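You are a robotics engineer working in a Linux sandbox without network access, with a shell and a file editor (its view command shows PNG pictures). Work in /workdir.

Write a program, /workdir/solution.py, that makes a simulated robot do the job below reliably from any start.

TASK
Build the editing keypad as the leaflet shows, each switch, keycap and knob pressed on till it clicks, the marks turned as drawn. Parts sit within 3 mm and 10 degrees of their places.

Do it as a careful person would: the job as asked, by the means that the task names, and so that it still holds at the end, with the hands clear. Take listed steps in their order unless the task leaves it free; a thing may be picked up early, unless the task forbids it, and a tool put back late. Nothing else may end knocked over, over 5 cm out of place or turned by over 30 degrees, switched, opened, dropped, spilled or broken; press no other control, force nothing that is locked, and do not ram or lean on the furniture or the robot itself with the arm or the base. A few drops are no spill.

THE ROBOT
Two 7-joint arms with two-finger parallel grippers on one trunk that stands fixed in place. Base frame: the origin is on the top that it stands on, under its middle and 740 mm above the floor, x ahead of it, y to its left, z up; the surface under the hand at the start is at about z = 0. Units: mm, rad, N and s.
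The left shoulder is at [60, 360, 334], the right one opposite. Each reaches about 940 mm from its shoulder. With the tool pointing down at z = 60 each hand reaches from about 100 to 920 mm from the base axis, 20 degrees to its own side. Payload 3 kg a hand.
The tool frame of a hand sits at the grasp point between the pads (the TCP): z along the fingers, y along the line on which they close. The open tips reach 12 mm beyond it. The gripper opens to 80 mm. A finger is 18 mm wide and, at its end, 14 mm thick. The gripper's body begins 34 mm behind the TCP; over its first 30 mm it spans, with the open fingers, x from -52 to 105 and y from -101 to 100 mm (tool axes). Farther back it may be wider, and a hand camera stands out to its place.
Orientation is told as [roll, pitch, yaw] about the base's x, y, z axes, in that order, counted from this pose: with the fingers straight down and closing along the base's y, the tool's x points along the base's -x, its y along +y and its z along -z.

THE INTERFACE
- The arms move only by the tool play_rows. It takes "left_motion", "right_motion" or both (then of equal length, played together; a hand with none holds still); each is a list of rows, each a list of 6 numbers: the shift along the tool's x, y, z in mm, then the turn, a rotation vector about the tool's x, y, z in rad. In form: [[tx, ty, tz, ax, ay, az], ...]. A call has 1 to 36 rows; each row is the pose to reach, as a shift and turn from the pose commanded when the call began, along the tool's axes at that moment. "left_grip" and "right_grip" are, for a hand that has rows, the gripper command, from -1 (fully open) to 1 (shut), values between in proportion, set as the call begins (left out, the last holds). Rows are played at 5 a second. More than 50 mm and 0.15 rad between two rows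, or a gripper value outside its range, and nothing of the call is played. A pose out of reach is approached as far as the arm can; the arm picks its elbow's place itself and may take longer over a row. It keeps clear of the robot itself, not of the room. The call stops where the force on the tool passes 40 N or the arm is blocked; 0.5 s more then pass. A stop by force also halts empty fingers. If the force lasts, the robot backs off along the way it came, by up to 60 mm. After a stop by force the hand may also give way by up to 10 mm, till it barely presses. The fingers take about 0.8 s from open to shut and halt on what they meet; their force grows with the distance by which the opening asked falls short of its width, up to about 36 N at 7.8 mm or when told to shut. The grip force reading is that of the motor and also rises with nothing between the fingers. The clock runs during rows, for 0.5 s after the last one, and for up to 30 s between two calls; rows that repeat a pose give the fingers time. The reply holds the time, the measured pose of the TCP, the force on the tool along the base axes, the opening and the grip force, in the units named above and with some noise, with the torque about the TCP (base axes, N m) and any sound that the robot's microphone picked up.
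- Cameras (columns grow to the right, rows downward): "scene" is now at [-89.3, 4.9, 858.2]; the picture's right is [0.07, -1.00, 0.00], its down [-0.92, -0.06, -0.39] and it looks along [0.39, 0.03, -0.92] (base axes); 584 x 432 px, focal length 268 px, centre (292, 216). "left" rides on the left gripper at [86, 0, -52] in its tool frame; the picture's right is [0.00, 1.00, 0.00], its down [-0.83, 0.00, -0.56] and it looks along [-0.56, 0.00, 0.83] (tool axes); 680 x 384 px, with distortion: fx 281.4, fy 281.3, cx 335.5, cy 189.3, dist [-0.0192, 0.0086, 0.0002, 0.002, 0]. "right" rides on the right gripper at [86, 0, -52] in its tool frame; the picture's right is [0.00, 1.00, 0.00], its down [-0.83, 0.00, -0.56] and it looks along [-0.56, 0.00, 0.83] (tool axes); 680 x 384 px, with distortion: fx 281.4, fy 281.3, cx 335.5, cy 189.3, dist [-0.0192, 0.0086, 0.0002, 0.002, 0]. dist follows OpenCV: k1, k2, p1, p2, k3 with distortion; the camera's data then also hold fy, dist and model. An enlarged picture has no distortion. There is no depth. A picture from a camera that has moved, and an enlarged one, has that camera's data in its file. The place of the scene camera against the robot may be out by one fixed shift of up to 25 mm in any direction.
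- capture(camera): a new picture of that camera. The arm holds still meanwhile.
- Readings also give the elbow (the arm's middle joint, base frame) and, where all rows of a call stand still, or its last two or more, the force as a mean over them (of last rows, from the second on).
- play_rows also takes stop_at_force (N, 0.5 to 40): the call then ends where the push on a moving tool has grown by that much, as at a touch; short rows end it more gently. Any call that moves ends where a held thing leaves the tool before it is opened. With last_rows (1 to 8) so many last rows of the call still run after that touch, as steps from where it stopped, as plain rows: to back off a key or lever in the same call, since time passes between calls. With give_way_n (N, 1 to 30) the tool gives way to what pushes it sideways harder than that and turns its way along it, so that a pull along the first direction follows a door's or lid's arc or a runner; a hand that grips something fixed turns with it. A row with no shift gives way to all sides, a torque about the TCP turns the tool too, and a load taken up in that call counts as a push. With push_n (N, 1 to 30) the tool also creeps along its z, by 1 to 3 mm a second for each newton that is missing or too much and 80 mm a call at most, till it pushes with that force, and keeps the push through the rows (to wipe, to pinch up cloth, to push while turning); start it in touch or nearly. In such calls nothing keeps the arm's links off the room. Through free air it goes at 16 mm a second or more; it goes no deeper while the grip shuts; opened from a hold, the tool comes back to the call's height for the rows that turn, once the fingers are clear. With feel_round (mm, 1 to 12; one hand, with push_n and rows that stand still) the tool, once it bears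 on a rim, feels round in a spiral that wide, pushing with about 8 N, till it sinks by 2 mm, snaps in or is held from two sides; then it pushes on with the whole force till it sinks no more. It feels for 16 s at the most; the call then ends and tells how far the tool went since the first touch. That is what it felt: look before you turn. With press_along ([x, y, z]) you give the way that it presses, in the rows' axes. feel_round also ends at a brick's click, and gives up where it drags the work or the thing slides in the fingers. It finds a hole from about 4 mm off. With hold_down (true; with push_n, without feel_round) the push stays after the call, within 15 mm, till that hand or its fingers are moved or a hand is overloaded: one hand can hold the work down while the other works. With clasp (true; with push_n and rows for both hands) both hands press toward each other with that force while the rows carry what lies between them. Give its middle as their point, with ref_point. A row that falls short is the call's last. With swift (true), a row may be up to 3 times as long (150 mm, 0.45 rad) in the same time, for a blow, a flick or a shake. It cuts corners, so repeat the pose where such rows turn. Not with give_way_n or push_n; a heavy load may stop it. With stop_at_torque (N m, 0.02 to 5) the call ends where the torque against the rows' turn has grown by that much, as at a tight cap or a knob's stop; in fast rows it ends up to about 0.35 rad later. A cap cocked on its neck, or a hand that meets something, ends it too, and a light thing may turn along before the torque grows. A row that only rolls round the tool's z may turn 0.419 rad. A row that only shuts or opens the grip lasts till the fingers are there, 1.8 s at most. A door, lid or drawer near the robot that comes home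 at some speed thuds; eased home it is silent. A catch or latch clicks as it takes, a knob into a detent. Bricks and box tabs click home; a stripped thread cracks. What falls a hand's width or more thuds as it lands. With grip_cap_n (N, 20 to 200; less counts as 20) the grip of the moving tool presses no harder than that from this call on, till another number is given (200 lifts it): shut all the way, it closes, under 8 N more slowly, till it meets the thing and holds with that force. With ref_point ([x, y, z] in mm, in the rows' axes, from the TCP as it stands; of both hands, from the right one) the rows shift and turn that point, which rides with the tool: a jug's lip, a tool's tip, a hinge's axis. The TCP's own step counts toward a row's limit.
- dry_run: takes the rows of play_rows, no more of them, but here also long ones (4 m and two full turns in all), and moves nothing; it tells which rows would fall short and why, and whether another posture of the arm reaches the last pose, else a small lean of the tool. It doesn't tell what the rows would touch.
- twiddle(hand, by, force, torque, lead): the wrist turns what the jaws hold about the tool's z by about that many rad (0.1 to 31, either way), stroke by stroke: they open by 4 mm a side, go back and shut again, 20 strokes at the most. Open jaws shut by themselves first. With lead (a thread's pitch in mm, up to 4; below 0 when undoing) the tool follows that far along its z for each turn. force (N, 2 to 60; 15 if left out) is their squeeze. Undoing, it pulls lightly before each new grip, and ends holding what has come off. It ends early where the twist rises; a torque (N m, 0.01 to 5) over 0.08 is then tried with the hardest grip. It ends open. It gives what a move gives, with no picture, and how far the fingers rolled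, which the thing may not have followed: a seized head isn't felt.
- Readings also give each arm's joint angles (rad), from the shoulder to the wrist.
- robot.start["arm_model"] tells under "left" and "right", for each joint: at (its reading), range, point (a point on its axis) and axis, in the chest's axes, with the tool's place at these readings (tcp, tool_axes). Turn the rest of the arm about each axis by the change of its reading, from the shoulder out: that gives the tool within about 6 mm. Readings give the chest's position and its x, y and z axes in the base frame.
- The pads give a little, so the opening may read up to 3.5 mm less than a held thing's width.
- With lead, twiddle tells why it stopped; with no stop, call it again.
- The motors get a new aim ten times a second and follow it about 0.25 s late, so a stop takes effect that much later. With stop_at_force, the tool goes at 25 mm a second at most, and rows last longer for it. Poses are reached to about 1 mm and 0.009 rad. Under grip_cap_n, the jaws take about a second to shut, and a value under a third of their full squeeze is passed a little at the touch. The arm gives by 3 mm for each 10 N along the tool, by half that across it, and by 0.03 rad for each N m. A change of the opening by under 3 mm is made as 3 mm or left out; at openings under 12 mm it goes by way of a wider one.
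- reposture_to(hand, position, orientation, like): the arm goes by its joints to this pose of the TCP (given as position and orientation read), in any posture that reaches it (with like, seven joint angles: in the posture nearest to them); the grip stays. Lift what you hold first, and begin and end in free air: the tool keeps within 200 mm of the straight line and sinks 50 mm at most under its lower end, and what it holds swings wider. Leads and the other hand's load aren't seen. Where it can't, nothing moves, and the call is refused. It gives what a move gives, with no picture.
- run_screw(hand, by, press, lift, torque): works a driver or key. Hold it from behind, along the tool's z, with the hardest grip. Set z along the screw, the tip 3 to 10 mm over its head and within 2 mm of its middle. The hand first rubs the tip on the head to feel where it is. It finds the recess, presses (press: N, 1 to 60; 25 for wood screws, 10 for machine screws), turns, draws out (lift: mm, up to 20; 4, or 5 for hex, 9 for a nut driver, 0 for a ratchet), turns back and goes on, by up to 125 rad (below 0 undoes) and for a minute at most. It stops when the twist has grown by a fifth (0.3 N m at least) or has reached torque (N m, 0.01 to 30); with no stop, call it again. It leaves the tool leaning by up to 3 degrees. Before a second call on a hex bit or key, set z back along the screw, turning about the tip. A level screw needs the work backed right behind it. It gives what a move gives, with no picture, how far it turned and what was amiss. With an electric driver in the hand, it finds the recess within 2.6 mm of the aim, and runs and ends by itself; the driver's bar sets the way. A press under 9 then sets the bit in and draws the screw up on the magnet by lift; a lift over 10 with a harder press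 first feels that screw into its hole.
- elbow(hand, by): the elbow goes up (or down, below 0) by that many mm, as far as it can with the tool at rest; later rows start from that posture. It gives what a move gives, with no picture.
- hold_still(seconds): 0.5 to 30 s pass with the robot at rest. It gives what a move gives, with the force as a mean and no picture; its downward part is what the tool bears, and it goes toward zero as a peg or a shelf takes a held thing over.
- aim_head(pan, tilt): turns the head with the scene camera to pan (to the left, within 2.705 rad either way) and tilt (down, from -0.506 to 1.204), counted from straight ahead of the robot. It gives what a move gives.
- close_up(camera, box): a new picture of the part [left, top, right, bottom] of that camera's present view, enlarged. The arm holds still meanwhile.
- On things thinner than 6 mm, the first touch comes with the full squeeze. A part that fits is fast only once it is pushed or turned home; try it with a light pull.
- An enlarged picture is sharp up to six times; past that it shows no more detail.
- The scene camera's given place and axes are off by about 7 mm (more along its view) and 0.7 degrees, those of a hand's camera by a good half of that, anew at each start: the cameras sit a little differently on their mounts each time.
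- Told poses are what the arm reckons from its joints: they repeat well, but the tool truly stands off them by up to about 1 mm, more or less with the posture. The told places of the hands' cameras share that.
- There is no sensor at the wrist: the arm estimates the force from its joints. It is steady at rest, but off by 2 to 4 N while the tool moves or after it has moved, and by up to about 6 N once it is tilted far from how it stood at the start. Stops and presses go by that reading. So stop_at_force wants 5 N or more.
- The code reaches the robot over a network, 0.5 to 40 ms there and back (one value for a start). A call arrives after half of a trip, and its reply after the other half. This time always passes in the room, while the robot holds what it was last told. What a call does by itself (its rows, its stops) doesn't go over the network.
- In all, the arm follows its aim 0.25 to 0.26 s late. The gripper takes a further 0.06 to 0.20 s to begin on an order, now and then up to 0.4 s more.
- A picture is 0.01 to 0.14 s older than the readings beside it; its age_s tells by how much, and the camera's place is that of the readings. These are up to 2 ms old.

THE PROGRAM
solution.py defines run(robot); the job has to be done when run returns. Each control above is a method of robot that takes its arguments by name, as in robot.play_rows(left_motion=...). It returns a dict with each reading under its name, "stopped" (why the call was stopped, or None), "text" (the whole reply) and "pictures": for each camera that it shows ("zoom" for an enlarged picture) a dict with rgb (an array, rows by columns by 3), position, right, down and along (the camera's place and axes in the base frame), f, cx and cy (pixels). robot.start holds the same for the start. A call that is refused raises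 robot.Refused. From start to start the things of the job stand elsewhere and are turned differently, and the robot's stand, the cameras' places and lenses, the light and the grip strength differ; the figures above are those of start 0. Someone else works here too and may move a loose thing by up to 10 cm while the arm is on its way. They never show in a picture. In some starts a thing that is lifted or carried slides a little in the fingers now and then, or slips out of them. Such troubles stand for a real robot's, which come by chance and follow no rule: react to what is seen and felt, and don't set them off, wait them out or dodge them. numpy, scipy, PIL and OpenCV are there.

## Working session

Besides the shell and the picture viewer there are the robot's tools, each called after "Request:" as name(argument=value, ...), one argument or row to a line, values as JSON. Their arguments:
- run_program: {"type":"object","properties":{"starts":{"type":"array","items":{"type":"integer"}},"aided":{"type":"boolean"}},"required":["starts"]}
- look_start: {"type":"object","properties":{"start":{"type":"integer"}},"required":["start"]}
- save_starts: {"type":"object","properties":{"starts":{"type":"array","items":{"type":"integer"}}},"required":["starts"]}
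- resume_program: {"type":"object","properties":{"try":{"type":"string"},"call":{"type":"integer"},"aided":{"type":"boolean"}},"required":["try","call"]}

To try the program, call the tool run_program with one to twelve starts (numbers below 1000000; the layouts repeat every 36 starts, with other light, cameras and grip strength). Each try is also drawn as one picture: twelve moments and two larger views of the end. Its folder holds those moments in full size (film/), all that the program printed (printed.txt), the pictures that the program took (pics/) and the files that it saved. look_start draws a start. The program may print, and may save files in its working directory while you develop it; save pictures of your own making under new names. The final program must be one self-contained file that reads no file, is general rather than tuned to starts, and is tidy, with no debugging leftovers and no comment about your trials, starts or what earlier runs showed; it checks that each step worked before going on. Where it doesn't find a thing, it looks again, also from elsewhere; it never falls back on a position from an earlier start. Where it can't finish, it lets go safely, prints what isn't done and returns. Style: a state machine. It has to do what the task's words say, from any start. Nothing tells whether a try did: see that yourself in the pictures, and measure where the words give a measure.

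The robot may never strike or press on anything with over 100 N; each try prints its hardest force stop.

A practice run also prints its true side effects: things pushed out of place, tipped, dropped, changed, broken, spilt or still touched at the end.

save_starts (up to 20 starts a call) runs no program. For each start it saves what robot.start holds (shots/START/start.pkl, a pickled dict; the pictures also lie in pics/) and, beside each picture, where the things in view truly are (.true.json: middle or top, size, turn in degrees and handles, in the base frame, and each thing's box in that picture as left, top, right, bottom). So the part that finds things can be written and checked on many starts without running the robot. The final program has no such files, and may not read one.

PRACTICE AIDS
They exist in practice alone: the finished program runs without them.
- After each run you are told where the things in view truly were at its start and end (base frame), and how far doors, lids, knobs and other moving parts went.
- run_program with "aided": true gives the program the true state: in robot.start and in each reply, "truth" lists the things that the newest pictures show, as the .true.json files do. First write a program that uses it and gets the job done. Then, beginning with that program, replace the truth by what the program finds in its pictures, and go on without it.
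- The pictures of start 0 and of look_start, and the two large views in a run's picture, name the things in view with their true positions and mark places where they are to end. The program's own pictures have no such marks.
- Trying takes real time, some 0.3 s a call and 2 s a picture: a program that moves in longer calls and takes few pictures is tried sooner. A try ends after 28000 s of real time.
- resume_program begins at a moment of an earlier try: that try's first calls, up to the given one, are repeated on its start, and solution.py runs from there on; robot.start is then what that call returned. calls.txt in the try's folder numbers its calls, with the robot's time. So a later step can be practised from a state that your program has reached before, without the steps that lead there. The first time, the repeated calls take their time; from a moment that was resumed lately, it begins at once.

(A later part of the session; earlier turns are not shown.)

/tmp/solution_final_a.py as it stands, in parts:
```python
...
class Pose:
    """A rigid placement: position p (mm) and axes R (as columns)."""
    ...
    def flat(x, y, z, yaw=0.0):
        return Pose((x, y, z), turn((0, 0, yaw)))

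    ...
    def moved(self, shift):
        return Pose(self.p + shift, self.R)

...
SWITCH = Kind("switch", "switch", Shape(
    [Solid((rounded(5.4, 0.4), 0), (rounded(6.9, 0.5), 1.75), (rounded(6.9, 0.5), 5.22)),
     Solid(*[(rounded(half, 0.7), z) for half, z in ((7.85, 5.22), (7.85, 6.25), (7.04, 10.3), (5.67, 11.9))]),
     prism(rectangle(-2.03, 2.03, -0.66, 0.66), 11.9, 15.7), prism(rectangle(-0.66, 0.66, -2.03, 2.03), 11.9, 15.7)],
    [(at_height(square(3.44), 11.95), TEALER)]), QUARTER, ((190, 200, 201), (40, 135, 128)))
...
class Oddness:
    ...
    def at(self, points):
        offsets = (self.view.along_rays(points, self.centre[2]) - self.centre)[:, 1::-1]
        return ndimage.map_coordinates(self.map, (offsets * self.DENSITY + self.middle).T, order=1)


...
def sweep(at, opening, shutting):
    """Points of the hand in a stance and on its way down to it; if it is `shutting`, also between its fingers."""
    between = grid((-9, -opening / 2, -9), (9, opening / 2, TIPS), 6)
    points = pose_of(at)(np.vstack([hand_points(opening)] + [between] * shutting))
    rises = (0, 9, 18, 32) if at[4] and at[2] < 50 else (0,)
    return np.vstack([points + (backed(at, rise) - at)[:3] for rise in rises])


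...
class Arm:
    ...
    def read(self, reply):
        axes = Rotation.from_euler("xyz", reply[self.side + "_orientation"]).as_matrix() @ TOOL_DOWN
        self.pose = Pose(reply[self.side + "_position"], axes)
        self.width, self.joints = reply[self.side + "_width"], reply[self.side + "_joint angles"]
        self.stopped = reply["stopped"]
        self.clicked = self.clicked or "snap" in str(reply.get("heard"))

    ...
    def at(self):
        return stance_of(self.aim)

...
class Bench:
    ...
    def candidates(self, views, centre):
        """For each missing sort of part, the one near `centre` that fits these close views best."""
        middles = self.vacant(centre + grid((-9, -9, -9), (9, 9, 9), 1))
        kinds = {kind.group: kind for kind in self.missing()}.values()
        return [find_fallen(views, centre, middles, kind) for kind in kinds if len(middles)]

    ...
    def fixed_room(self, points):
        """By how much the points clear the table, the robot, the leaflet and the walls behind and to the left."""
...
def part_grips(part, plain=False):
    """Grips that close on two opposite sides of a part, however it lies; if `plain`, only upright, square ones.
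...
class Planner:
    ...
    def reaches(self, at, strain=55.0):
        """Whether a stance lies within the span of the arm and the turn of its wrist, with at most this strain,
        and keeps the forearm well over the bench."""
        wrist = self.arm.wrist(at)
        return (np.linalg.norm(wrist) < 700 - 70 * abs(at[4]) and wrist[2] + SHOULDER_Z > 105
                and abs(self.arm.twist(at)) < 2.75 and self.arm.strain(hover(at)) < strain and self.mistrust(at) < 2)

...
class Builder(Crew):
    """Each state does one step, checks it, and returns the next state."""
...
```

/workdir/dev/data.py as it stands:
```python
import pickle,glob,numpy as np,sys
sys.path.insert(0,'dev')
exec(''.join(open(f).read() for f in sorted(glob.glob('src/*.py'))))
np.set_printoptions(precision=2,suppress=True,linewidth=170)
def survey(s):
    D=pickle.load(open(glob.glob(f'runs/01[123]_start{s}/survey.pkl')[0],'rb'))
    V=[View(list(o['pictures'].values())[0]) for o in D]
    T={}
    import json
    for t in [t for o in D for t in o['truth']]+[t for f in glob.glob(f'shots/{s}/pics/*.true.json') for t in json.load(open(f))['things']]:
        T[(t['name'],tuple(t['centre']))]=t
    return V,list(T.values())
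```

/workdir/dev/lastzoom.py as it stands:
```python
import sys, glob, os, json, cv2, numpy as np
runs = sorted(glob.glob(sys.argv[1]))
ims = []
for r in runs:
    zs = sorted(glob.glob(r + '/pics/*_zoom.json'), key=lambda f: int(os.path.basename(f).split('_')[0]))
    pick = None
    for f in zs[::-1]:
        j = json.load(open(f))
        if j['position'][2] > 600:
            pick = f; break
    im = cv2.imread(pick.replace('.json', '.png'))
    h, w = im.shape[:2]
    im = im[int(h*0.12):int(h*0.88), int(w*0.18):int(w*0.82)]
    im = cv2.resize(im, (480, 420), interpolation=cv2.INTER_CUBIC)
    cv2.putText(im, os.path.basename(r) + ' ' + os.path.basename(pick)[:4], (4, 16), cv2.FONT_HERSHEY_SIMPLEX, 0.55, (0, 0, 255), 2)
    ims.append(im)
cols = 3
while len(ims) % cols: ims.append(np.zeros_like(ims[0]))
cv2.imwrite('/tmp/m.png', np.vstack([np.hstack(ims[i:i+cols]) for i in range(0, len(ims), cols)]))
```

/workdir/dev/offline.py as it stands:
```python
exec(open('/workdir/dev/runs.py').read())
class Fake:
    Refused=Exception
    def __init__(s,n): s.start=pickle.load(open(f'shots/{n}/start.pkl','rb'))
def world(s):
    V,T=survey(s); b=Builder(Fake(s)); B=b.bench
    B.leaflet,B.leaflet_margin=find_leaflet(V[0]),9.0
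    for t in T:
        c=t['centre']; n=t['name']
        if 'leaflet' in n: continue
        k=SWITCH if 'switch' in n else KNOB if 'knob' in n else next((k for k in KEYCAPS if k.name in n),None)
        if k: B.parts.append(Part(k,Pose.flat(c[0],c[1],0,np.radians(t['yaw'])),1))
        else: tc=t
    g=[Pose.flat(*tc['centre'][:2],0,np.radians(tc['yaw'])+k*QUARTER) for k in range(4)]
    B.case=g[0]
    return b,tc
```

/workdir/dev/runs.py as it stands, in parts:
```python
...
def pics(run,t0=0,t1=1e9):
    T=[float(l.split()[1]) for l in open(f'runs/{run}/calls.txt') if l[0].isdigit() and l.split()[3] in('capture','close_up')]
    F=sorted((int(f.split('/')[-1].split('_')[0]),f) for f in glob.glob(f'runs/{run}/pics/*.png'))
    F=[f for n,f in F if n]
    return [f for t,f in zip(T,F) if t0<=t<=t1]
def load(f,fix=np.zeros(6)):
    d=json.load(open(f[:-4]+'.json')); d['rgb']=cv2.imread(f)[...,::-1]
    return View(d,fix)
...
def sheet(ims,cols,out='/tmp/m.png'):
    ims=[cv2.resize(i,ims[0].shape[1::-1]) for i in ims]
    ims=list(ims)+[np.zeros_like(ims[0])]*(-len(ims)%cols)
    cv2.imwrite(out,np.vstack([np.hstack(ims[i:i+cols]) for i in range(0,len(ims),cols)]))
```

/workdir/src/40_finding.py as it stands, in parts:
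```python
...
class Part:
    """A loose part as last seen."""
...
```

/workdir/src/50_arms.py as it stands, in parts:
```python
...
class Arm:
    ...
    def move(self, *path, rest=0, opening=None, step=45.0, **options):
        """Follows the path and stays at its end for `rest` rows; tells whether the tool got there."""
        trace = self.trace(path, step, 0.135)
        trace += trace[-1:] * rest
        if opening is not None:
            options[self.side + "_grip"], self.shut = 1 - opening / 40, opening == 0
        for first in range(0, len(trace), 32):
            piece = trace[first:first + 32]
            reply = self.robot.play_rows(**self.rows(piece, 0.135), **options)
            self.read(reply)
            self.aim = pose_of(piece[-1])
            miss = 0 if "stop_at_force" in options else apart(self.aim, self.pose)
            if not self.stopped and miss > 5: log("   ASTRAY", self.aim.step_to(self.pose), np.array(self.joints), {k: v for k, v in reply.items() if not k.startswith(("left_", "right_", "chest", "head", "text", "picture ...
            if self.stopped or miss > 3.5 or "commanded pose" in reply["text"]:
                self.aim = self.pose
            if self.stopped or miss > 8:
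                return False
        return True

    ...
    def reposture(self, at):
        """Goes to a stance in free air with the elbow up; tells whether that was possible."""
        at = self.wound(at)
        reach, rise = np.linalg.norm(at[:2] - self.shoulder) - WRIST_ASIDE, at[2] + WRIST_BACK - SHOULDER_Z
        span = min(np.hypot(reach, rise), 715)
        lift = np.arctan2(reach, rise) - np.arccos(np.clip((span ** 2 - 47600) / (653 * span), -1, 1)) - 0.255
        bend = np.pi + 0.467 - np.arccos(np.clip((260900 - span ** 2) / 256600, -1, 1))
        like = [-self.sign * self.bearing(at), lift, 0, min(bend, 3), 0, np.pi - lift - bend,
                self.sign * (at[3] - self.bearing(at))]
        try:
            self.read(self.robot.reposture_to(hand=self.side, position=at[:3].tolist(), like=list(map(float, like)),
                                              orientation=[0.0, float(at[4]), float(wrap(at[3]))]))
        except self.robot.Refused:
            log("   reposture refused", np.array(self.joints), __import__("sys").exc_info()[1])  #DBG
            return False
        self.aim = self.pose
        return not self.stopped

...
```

View /tmp/m.png

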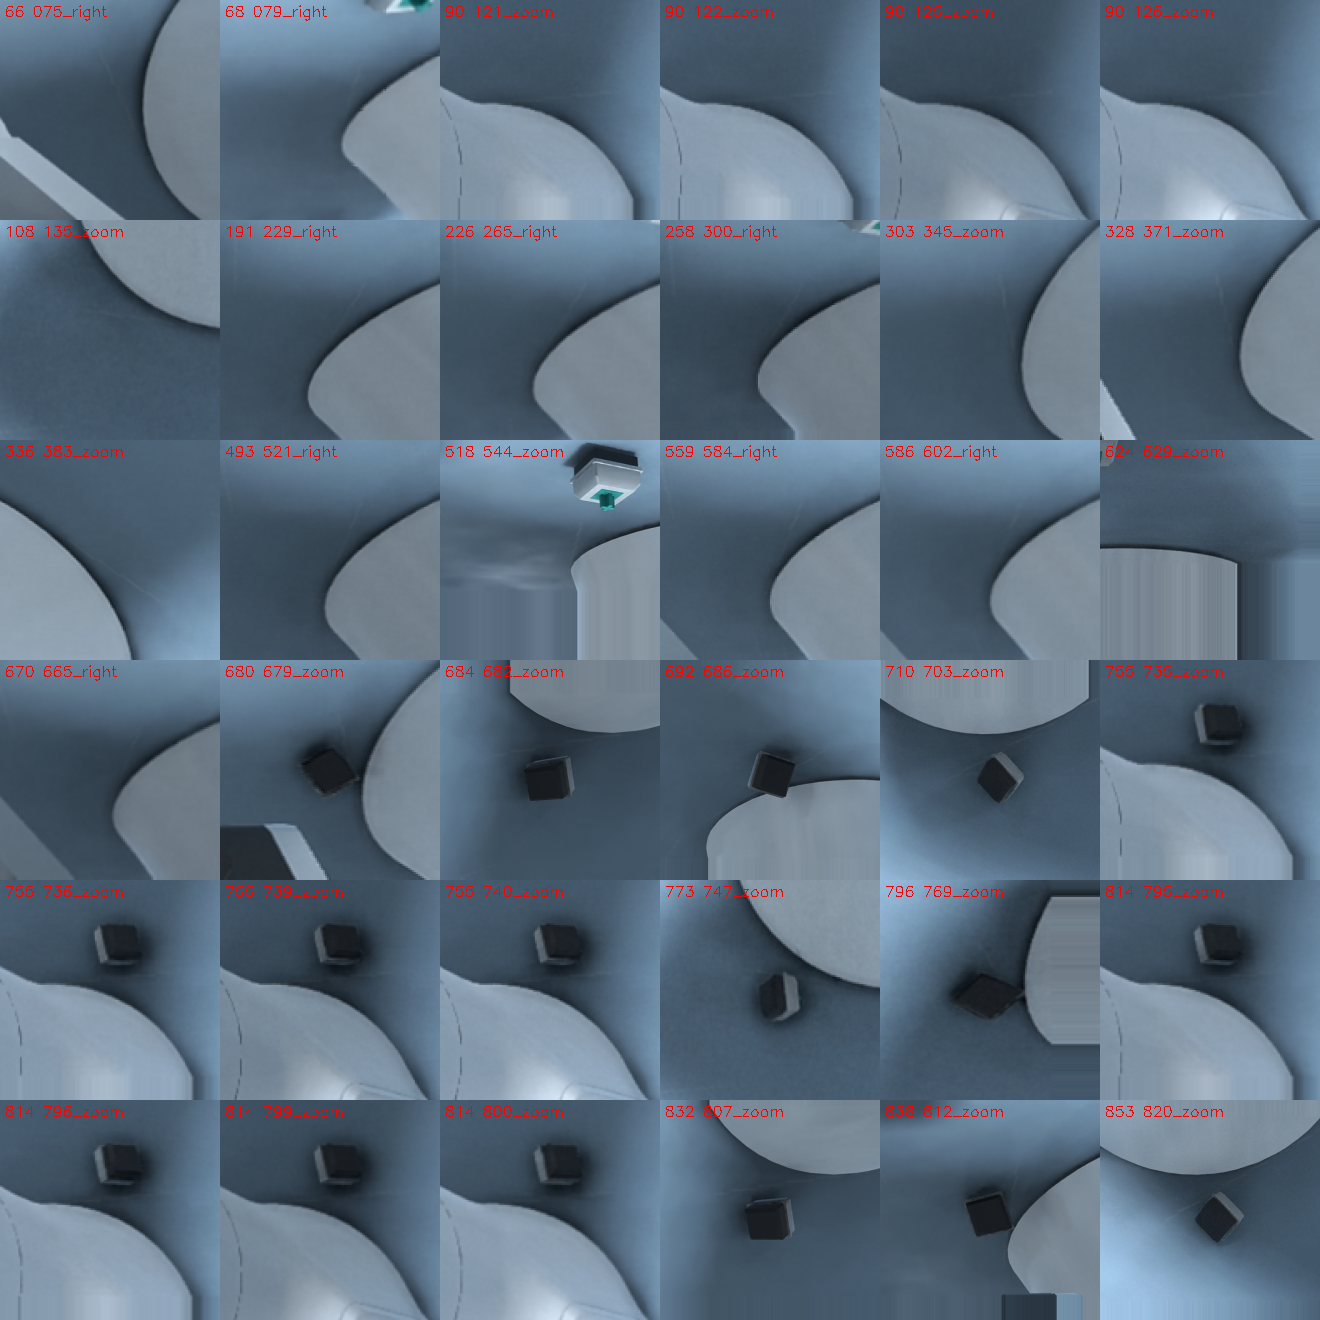

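```bash
cd /workdir; awk '$2>=664 && $2<=760 {printf "%s:%s:%s ", $1,$2,$4}' runs/051_start510/calls.txt | sed 's/play_rows/P/g; s/dry_run/d/g; s/close_up/Z/g; s/reposture_to/R/g'; echo; cat > /tmp/b.py <<'EOF'
exec(open('/workdir/dev/runs.py').read())
run='051_start510'
F=pics(run,660,682); print(F)
ims=[]
for f in F[:6]:
    im=cv2.imread(f); cv2.putText(im,f.split('/')[-1],(4,20),0,.7,(0,0,255),2); ims.append(cv2.resize(im,(510,288)))
sheet(ims,3)
EOF
python /tmp/b.py
```

```text
610:664.2:P 611:665.6:P 612:667.0:P 613:667.0:d 614:667.1:d 615:670.0:P 616:670.1:Z 617:670.1:capture 618:670.2:d 619:671.2:P 620:671.9:P 621:672.6:P 622:673.4:P 623:674.5:P 624:675.6:P 625:676.6:P 626:676.7:d 627:678.1:P 628:678.1:Z 629:678.3:d 630:679.4:P 631:679.5:Z 632:680.6:d 633:683.7:P 634:683.8:Z 635:684.0:d 636:690.9:P 637:691.9:P 638:691.9:Z 639:692.1:d 640:696.7:P 641:698.0:R 642:698.1:d 643:698.2:d 644:698.4:d 645:698.5:d 646:698.6:d 647:698.8:d 648:699.7:P 649:700.5:R 650:703.8:R 651:707.0:R 652:707.1:d 653:709.5:P 654:709.5:Z 655:719.9:d 656:720.0:d 657:720.1:d 658:725.1:P 659:725.1:Z 660:725.2:d 661:726.4:P 662:727.5:P 663:728.7:P 664:730.2:P 665:731.9:P 666:732.0:d 667:732.1:d 668:732.2:d 669:732.3:d 670:734.0:P 671:735.2:P 672:735.9:P 673:743.0:d 674:745.7:P 675:749.2:R 676:752.5:R 677:754.5:aim_head 678:754.6:capture 679:754.6:Z 680:754.7:capture 681:754.8:Z 682:754.8:Z 683:754.9:Z 684:754.9:Z 685:755.0:Z 686:755.0:Z 687:755.0:Z 688:755.1:Z 689:755.1:Z 690:755.2:Z 691:755.2:Z 692:755.3:Z 
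['runs/051_start510/pics/653_zoom.png', 'runs/051_start510/pics/664_zoom.png', 'runs/051_start510/pics/665_right.png', 'runs/051_start510/pics/676_zoom.png', 'runs/051_start510/pics/679_zoom.png']
```

View /tmp/m.png

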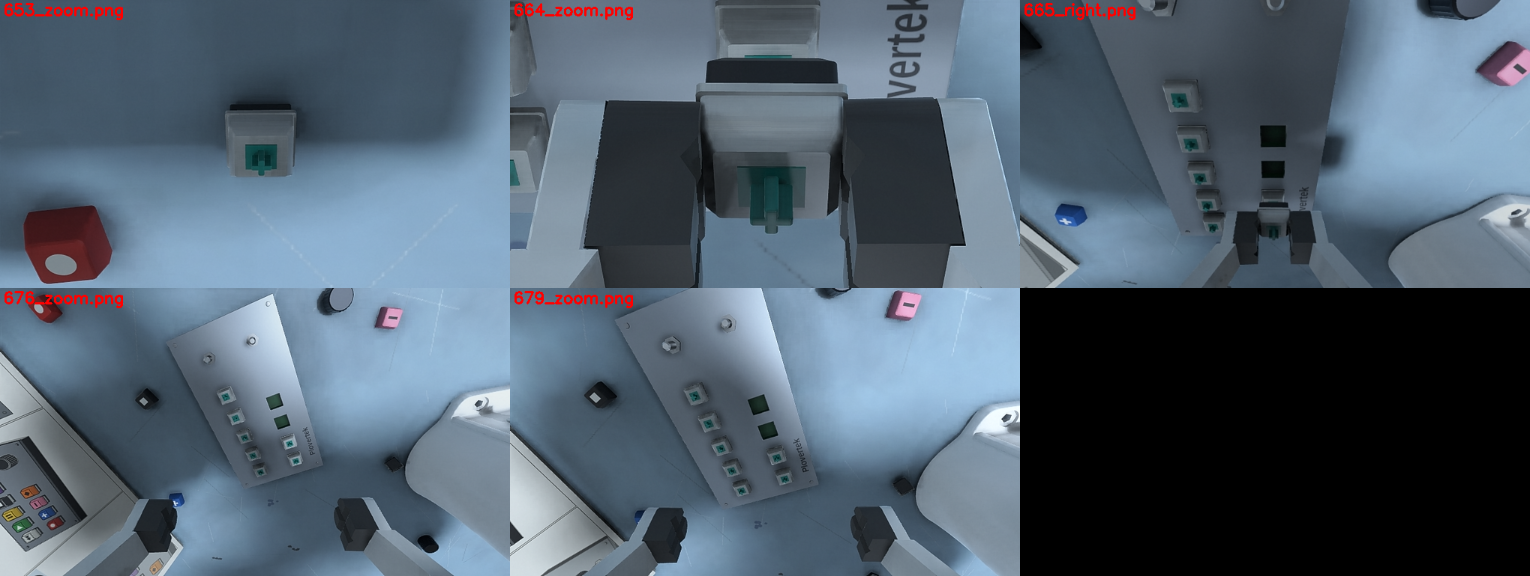

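```bash
cd /workdir; cat > /tmp/c.py <<'EOF'
exec(open('/workdir/dev/runs.py').read())
import time
run='051_start510'
class R: pass
R.start=pickle.load(open('shots/6/start.pkl','rb'))
crew=Builder(R); b=crew.bench
b.case=Pose.flat(283,186,0,np.radians(-91)); b.leaflet=Pose.flat(518,165,0,np.radians(2)); b.leaflet_margin=9; b.right_edge=-500
for s in b.slots[:8]: s.filled=True
views=[load(f'runs/{run}/pics/{n}_zoom.png') for n in (682,686)]
parts=b.candidates(views,np.array([146,332,8.]))
for p in parts: print(p.kind.name,p.middle,p.bottom,np.degrees(np.arccos(p.pose.R[2,2])),p.score)
part=max((p for p in parts if p.kind is SWITCH),key=lambda p:p.score)
part=Part(SWITCH,part.pose.moved(np.r_[(146,332)-part.middle[:2],-part.bottom]),1)
pickle.dump((part.pose.p,part.pose.R),open('/tmp/part510.pkl','wb'))
b.parts=[part]
G=part_grips(part); print(len(G))
for daring in (0,2,4,6):
    b.daring=daring
    rooms=np.array([b.fixed_room(sweep(g.at,g.gape,True)) for g in G])
    for arm in crew.arms:
        ok=np.array([crew.planners[arm].reaches(g.at) for g in G])
        k=np.argsort(-np.where(ok,rooms,-99))[:3]
        print(daring,arm.side,[(G[i].at.round(2).tolist(),round(G[i].aside),round(rooms[i],1)) for i in k])
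EOF
python /tmp/c.py
```

```text
switch [148.59 328.93  11.48] 3.7601171128217388 128.05304027466306 0.6861186405337781
orange keycap [149.78 327.29  11.36] -0.7663302799273186 91.94434683621034 0.6427106227106227
knob [146.93 333.58   6.67] -6.516230527193451 32.69118707950008 0.3765432098765432
5460
0 left [([155.23, 305.11, 15.79, 0.19, 0.95], 27, np.float64(-15.6)), ([165.87, 349.68, 15.79, -0.67, 0.95], -27, np.float64(-16.1)), ([164.46, 350.79, 18.29, -0.67, 0.95], -27, np.float64(-17.3))]
0 right [([161.53, 352.69, 15.79, -0.47, 0.95], -26, np.float64(-19.7)), ([153.77, 327.31, 15.79, -0.47, 0.95], 0, np.float64(-20.0)), ([159.94, 353.49, 18.29, -0.47, 0.95], -26, np.float64(-21.1))]
2 left [([155.23, 305.11, 15.79, 0.19, 0.95], 27, np.float64(-13.6)), ([165.87, 349.68, 15.79, -0.67, 0.95], -27, np.float64(-14.1)), ([164.46, 350.79, 18.29, -0.67, 0.95], -27, np.float64(-15.3))]
2 right [([161.53, 352.69, 15.79, -0.47, 0.95], -26, np.float64(-17.7)), ([153.77, 327.31, 15.79, -0.47, 0.95], 0, np.float64(-18.0)), ([159.94, 353.49, 18.29, -0.47, 0.95], -26, np.float64(-19.1))]
4 left [([155.23, 305.11, 15.79, 0.19, 0.95], 27, np.float64(-11.6)), ([165.87, 349.68, 15.79, -0.67, 0.95], -27, np.float64(-12.1)), ([164.46, 350.79, 18.29, -0.67, 0.95], -27, np.float64(-13.3))]
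4 right [([161.53, 352.69, 15.79, -0.47, 0.95], -26, np.float64(-15.7)), ([153.77, 327.31, 15.79, -0.47, 0.95], 0, np.float64(-16.0)), ([159.94, 353.49, 18.29, -0.47, 0.95], -26, np.float64(-17.1))]
6 left [([155.23, 305.11, 15.79, 0.19, 0.95], 27, np.float64(-9.6)), ([165.87, 349.68, 15.79, -0.67, 0.95], -27, np.float64(-10.1)), ([164.46, 350.79, 18.29, -0.67, 0.95], -27, np.float64(-11.3))]
6 right [([161.53, 352.69, 15.79, -0.47, 0.95], -26, np.float64(-13.7)), ([153.77, 327.31, 15.79, -0.47, 0.95], 0, np.float64(-14.0)), ([159.94, 353.49, 18.29, -0.47, 0.95], -26, np.float64(-15.1))]
```

```bash
cd /workdir; ls dev; grep -l "Not done" runs/*/printed.txt | sed 's/runs.//; s/.printed.txt//' | tr '\n' ' '; echo; ls runs | cut -c1-3 | uniq -c | awk '{printf "%s:%s ", $2,$1}'; echo; grep -l "body" dev/*.py
```

```text
base.py
brief.py
build.sh
cal0.npy
collect.py
data.py
dbg.py
drops.py
ed.py
eval_fallen.py
eval_hand.py
eval_held.py
eval_parts.py
exp.py
fallen.py
inhand.py
lastzoom.py
mont.py
offline.py
reach_min.py
refit.py
runs.py
show.py
stops.py
survey_run.py
t1.py
t2.py
t3.py
t4.py
t5.py
t_bore.py
t_calib.py
vis.py
x_drag.py
x_drop.py
x_flip.py
x_grip.py
x_lookup.py
x_mast.py
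x_mast2.py
x_nudge.py
x_reach.py
x_reach2.py
x_reach3.py
x_skip.py
017_start0 019_start10 019_start11 019_start2 019_start3 019_start4 019_start6 019_start7 019_start8 019_start9 023_start12 023_start2 023_start7 024_start12 024_start14 024_start16 024_start2 024_start6 024_start7 026_start12 027_start12 027_start40 028_start40 028_start51 028_start54 029_start74 029_start76 029_start84 029_start87 029_start88 032_start110 032_start120 033_start119 033_start126 033_start156 034_start155 034_start157 034_start160 034_start162 036_start156 037_start219 037_start227 038_start252 038_start256 038_start259 039_start259 039_start260 039_start264 039_start268 041_start289 041_start303 042_start305 042_start324 047_start419 051_start510 
002:1 003:1 004:1 005:1 006:1 007:1 008:1 009:1 010:1 011:2 012:9 013:9 014:1 015:1 016:1 017:2 018:1 019:12 020:10 021:2 022:2 023:4 024:8 025:1 026:6 027:8 028:7 029:12 030:1 031:1 032:12 033:12 034:12 035:4 036:12 037:12 038:12 039:12 040:1 041:12 042:12 043:1 044:12 045:12 046:12 047:8 048:1 049:6 050:12 051:12 
dev/collect.py
dev/x_reach.py
dev/x_reach2.py
dev/x_reach3.py
```

```bash
cd /workdir; cat dev/x_reach3.py; cat dev/reach_min.py | head -40; grep -l "x_reach\|def probe" runs/*/solution.py | head; ls runs/030* runs/031* runs/040* runs/043*
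```

```text
import re, pickle
def run(robot):
    b = Builder(robot); b.clear_view()
    L, R = b.arms
    OUT = []
    def first_bad(arm, head, stances):
        tr = arm.trace(head, 150, 0.7)
        rows = tr + [np.r_[s[:3], tr[-1][3:]] for s in stances]
        if len(rows) > 36: return None, "long"
        t = robot.dry_run(**arm.rows(rows)).get(arm.side + " hand would fall short")
        if not t: return len(stances), "free"
        m = re.search(r"\(row (\d+): (.*?);", t)
        return int(m[1]) - len(tr) - 1, "b" if "body" in m[2] else "o" if "other" in m[2] else "j" if "joint" in m[2] else "?"
    def nearest(arm, post, phi, pitch, lat, lift, opening):
        out = np.array([np.cos(phi), np.sin(phi)]); side = np.array([-out[1], out[0]])
        yaw = phi + (0 if pitch > 0 else np.pi)
        z = lift + TIPS * np.cos(pitch) + 9 * abs(np.sin(pitch))
        at = lambda d, z=z: stance((*(post + d * out + lat * side), z), yaw, pitch)
        head = [at(230, 90), at(215)]
        ds = np.arange(205, 10, -10)
        k, why = first_bad(arm, head, [at(d) for d in ds])
        if why != "b" or k < 0: return f"-{why}"
        ds = ds[k] + np.arange(20, -1, -1.0)
        k, why = first_bad(arm, head, [at(d) for d in ds])
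        if why != "b" or k < 1: return f"-{why}"
        OUT.append((arm.side, post, at(ds[k - 1]), opening)); pickle.dump(OUT, open("guard.pkl", "wb"))
        return f"{ds[k - 1]:.0f}"
    M = np.zeros(2)
    for arm, cases in ((L, ((L.shoulder, -1.6), (L.shoulder, -1.1), (L.shoulder, 1.2), (M, 0.0), (M, 0.7))), (R, ((R.shoulder, 0.3), (R.shoulder, 1.3), (M, 0.0), (M, 0.7), (M, -0.7)))):
        arm.reposture(arm.ready)
        for post, phi in cases:
            arm.reposture(arm.ready)
            arm.move(stance((*post + 330 * np.array([np.cos(0.5 * phi), np.sin(0.5 * phi)]), 120), 0.5 * phi), rest=3, opening=80)
            for pitch, lift in ((0.85, 0.8), (0.85, 20), (0.85, 55), (0.95, 5.8)) + (((-0.3, 0.8), (-0.01, 0.8), (-0.01, 55)) if post is M else ()):
                log(arm.side, post, phi, pitch, lift, *[nearest(arm, post, phi, pitch, lat, lift, 80) for lat in (-90, -60, -30, 0, 30, 60, 90)])
        arm.reposture(arm.ready); arm.reposture(arm.park)
import sys,time
from multiprocessing import Pool
exec(open('/workdir/dev/offline.py').read())
b,tc=world(0); B=b.bench; B.parts=[]; B.case=Pose.flat(330,-150,0,QUARTER); B.right_edge=-470.; B.daring=float(sys.argv[1])
P=b.planners[b.arms[0]]; sh=b.arms[0].shoulder
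def best(a):
    k,bear,yaw=a; kind=[SWITCH,KEYCAPS[0],KNOB][k]; lo,hi=96,128; g0=None
    while hi-lo>1:
        r=(lo+hi)//2
        part=Part(kind,Pose.flat(*sh+r*np.array([np.cos(bear),np.sin(bear)]),0,bear+yaw),1)
        g=next((g for g in sorted(part_grips(part),key=P.trouble_with) if P.fits(g.at,g.gape,part)),None)
        if g: hi,g0=r,g
        else: lo=r
    return hi,(g0 and (round(g0.at[4],2),round(g0.aside)))
A=[(k,bear,yaw) for k in range(3) for bear in (-1.4,-.74,-.3,.3,1.2,1.5) for yaw in (0,.4,.8,1.2)]
with Pool(8) as p: R=p.map(best,A)
for k in range(3):
    print(['switch','cap','knob'][k],' | '.join(' '.join(str(r[0]) for a,r in zip(A,R) if a[0]==k and a[1]==bear) for bear in (-1.4,-.74,-.3,.3,1.2,1.5)))
print(collections.Counter(r[1] for r in R))
runs/015_start0/solution.py
runs/030_start36:
calls.txt
film
film.png
guard.pkl
log.txt
pics
printed.txt
solution.py

runs/031_start39:
calls.txt
film
film.png
guard.pkl
log.txt
pics
printed.txt
solution.py

runs/040_start260:
calls.txt
film
film.png
printed.txt
solution.py

runs/043_start305:
calls.txt
film
film.png
pics
printed.txt
solution.py
```

```bash
cd /workdir; python dev/lastzoom.py 'runs/051_*'; python - <<'EOF'
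import cv2
im = cv2.imread('/tmp/m.png'); cv2.imwrite('/tmp/m.png', cv2.resize(im, None, fx=0.7, fy=0.7, interpolation=cv2.INTER_AREA))
EOF
md5sum solution.py
```

```text
d6bee5f73d4b101dfb9c775e2cca7fdf  solution.py
```

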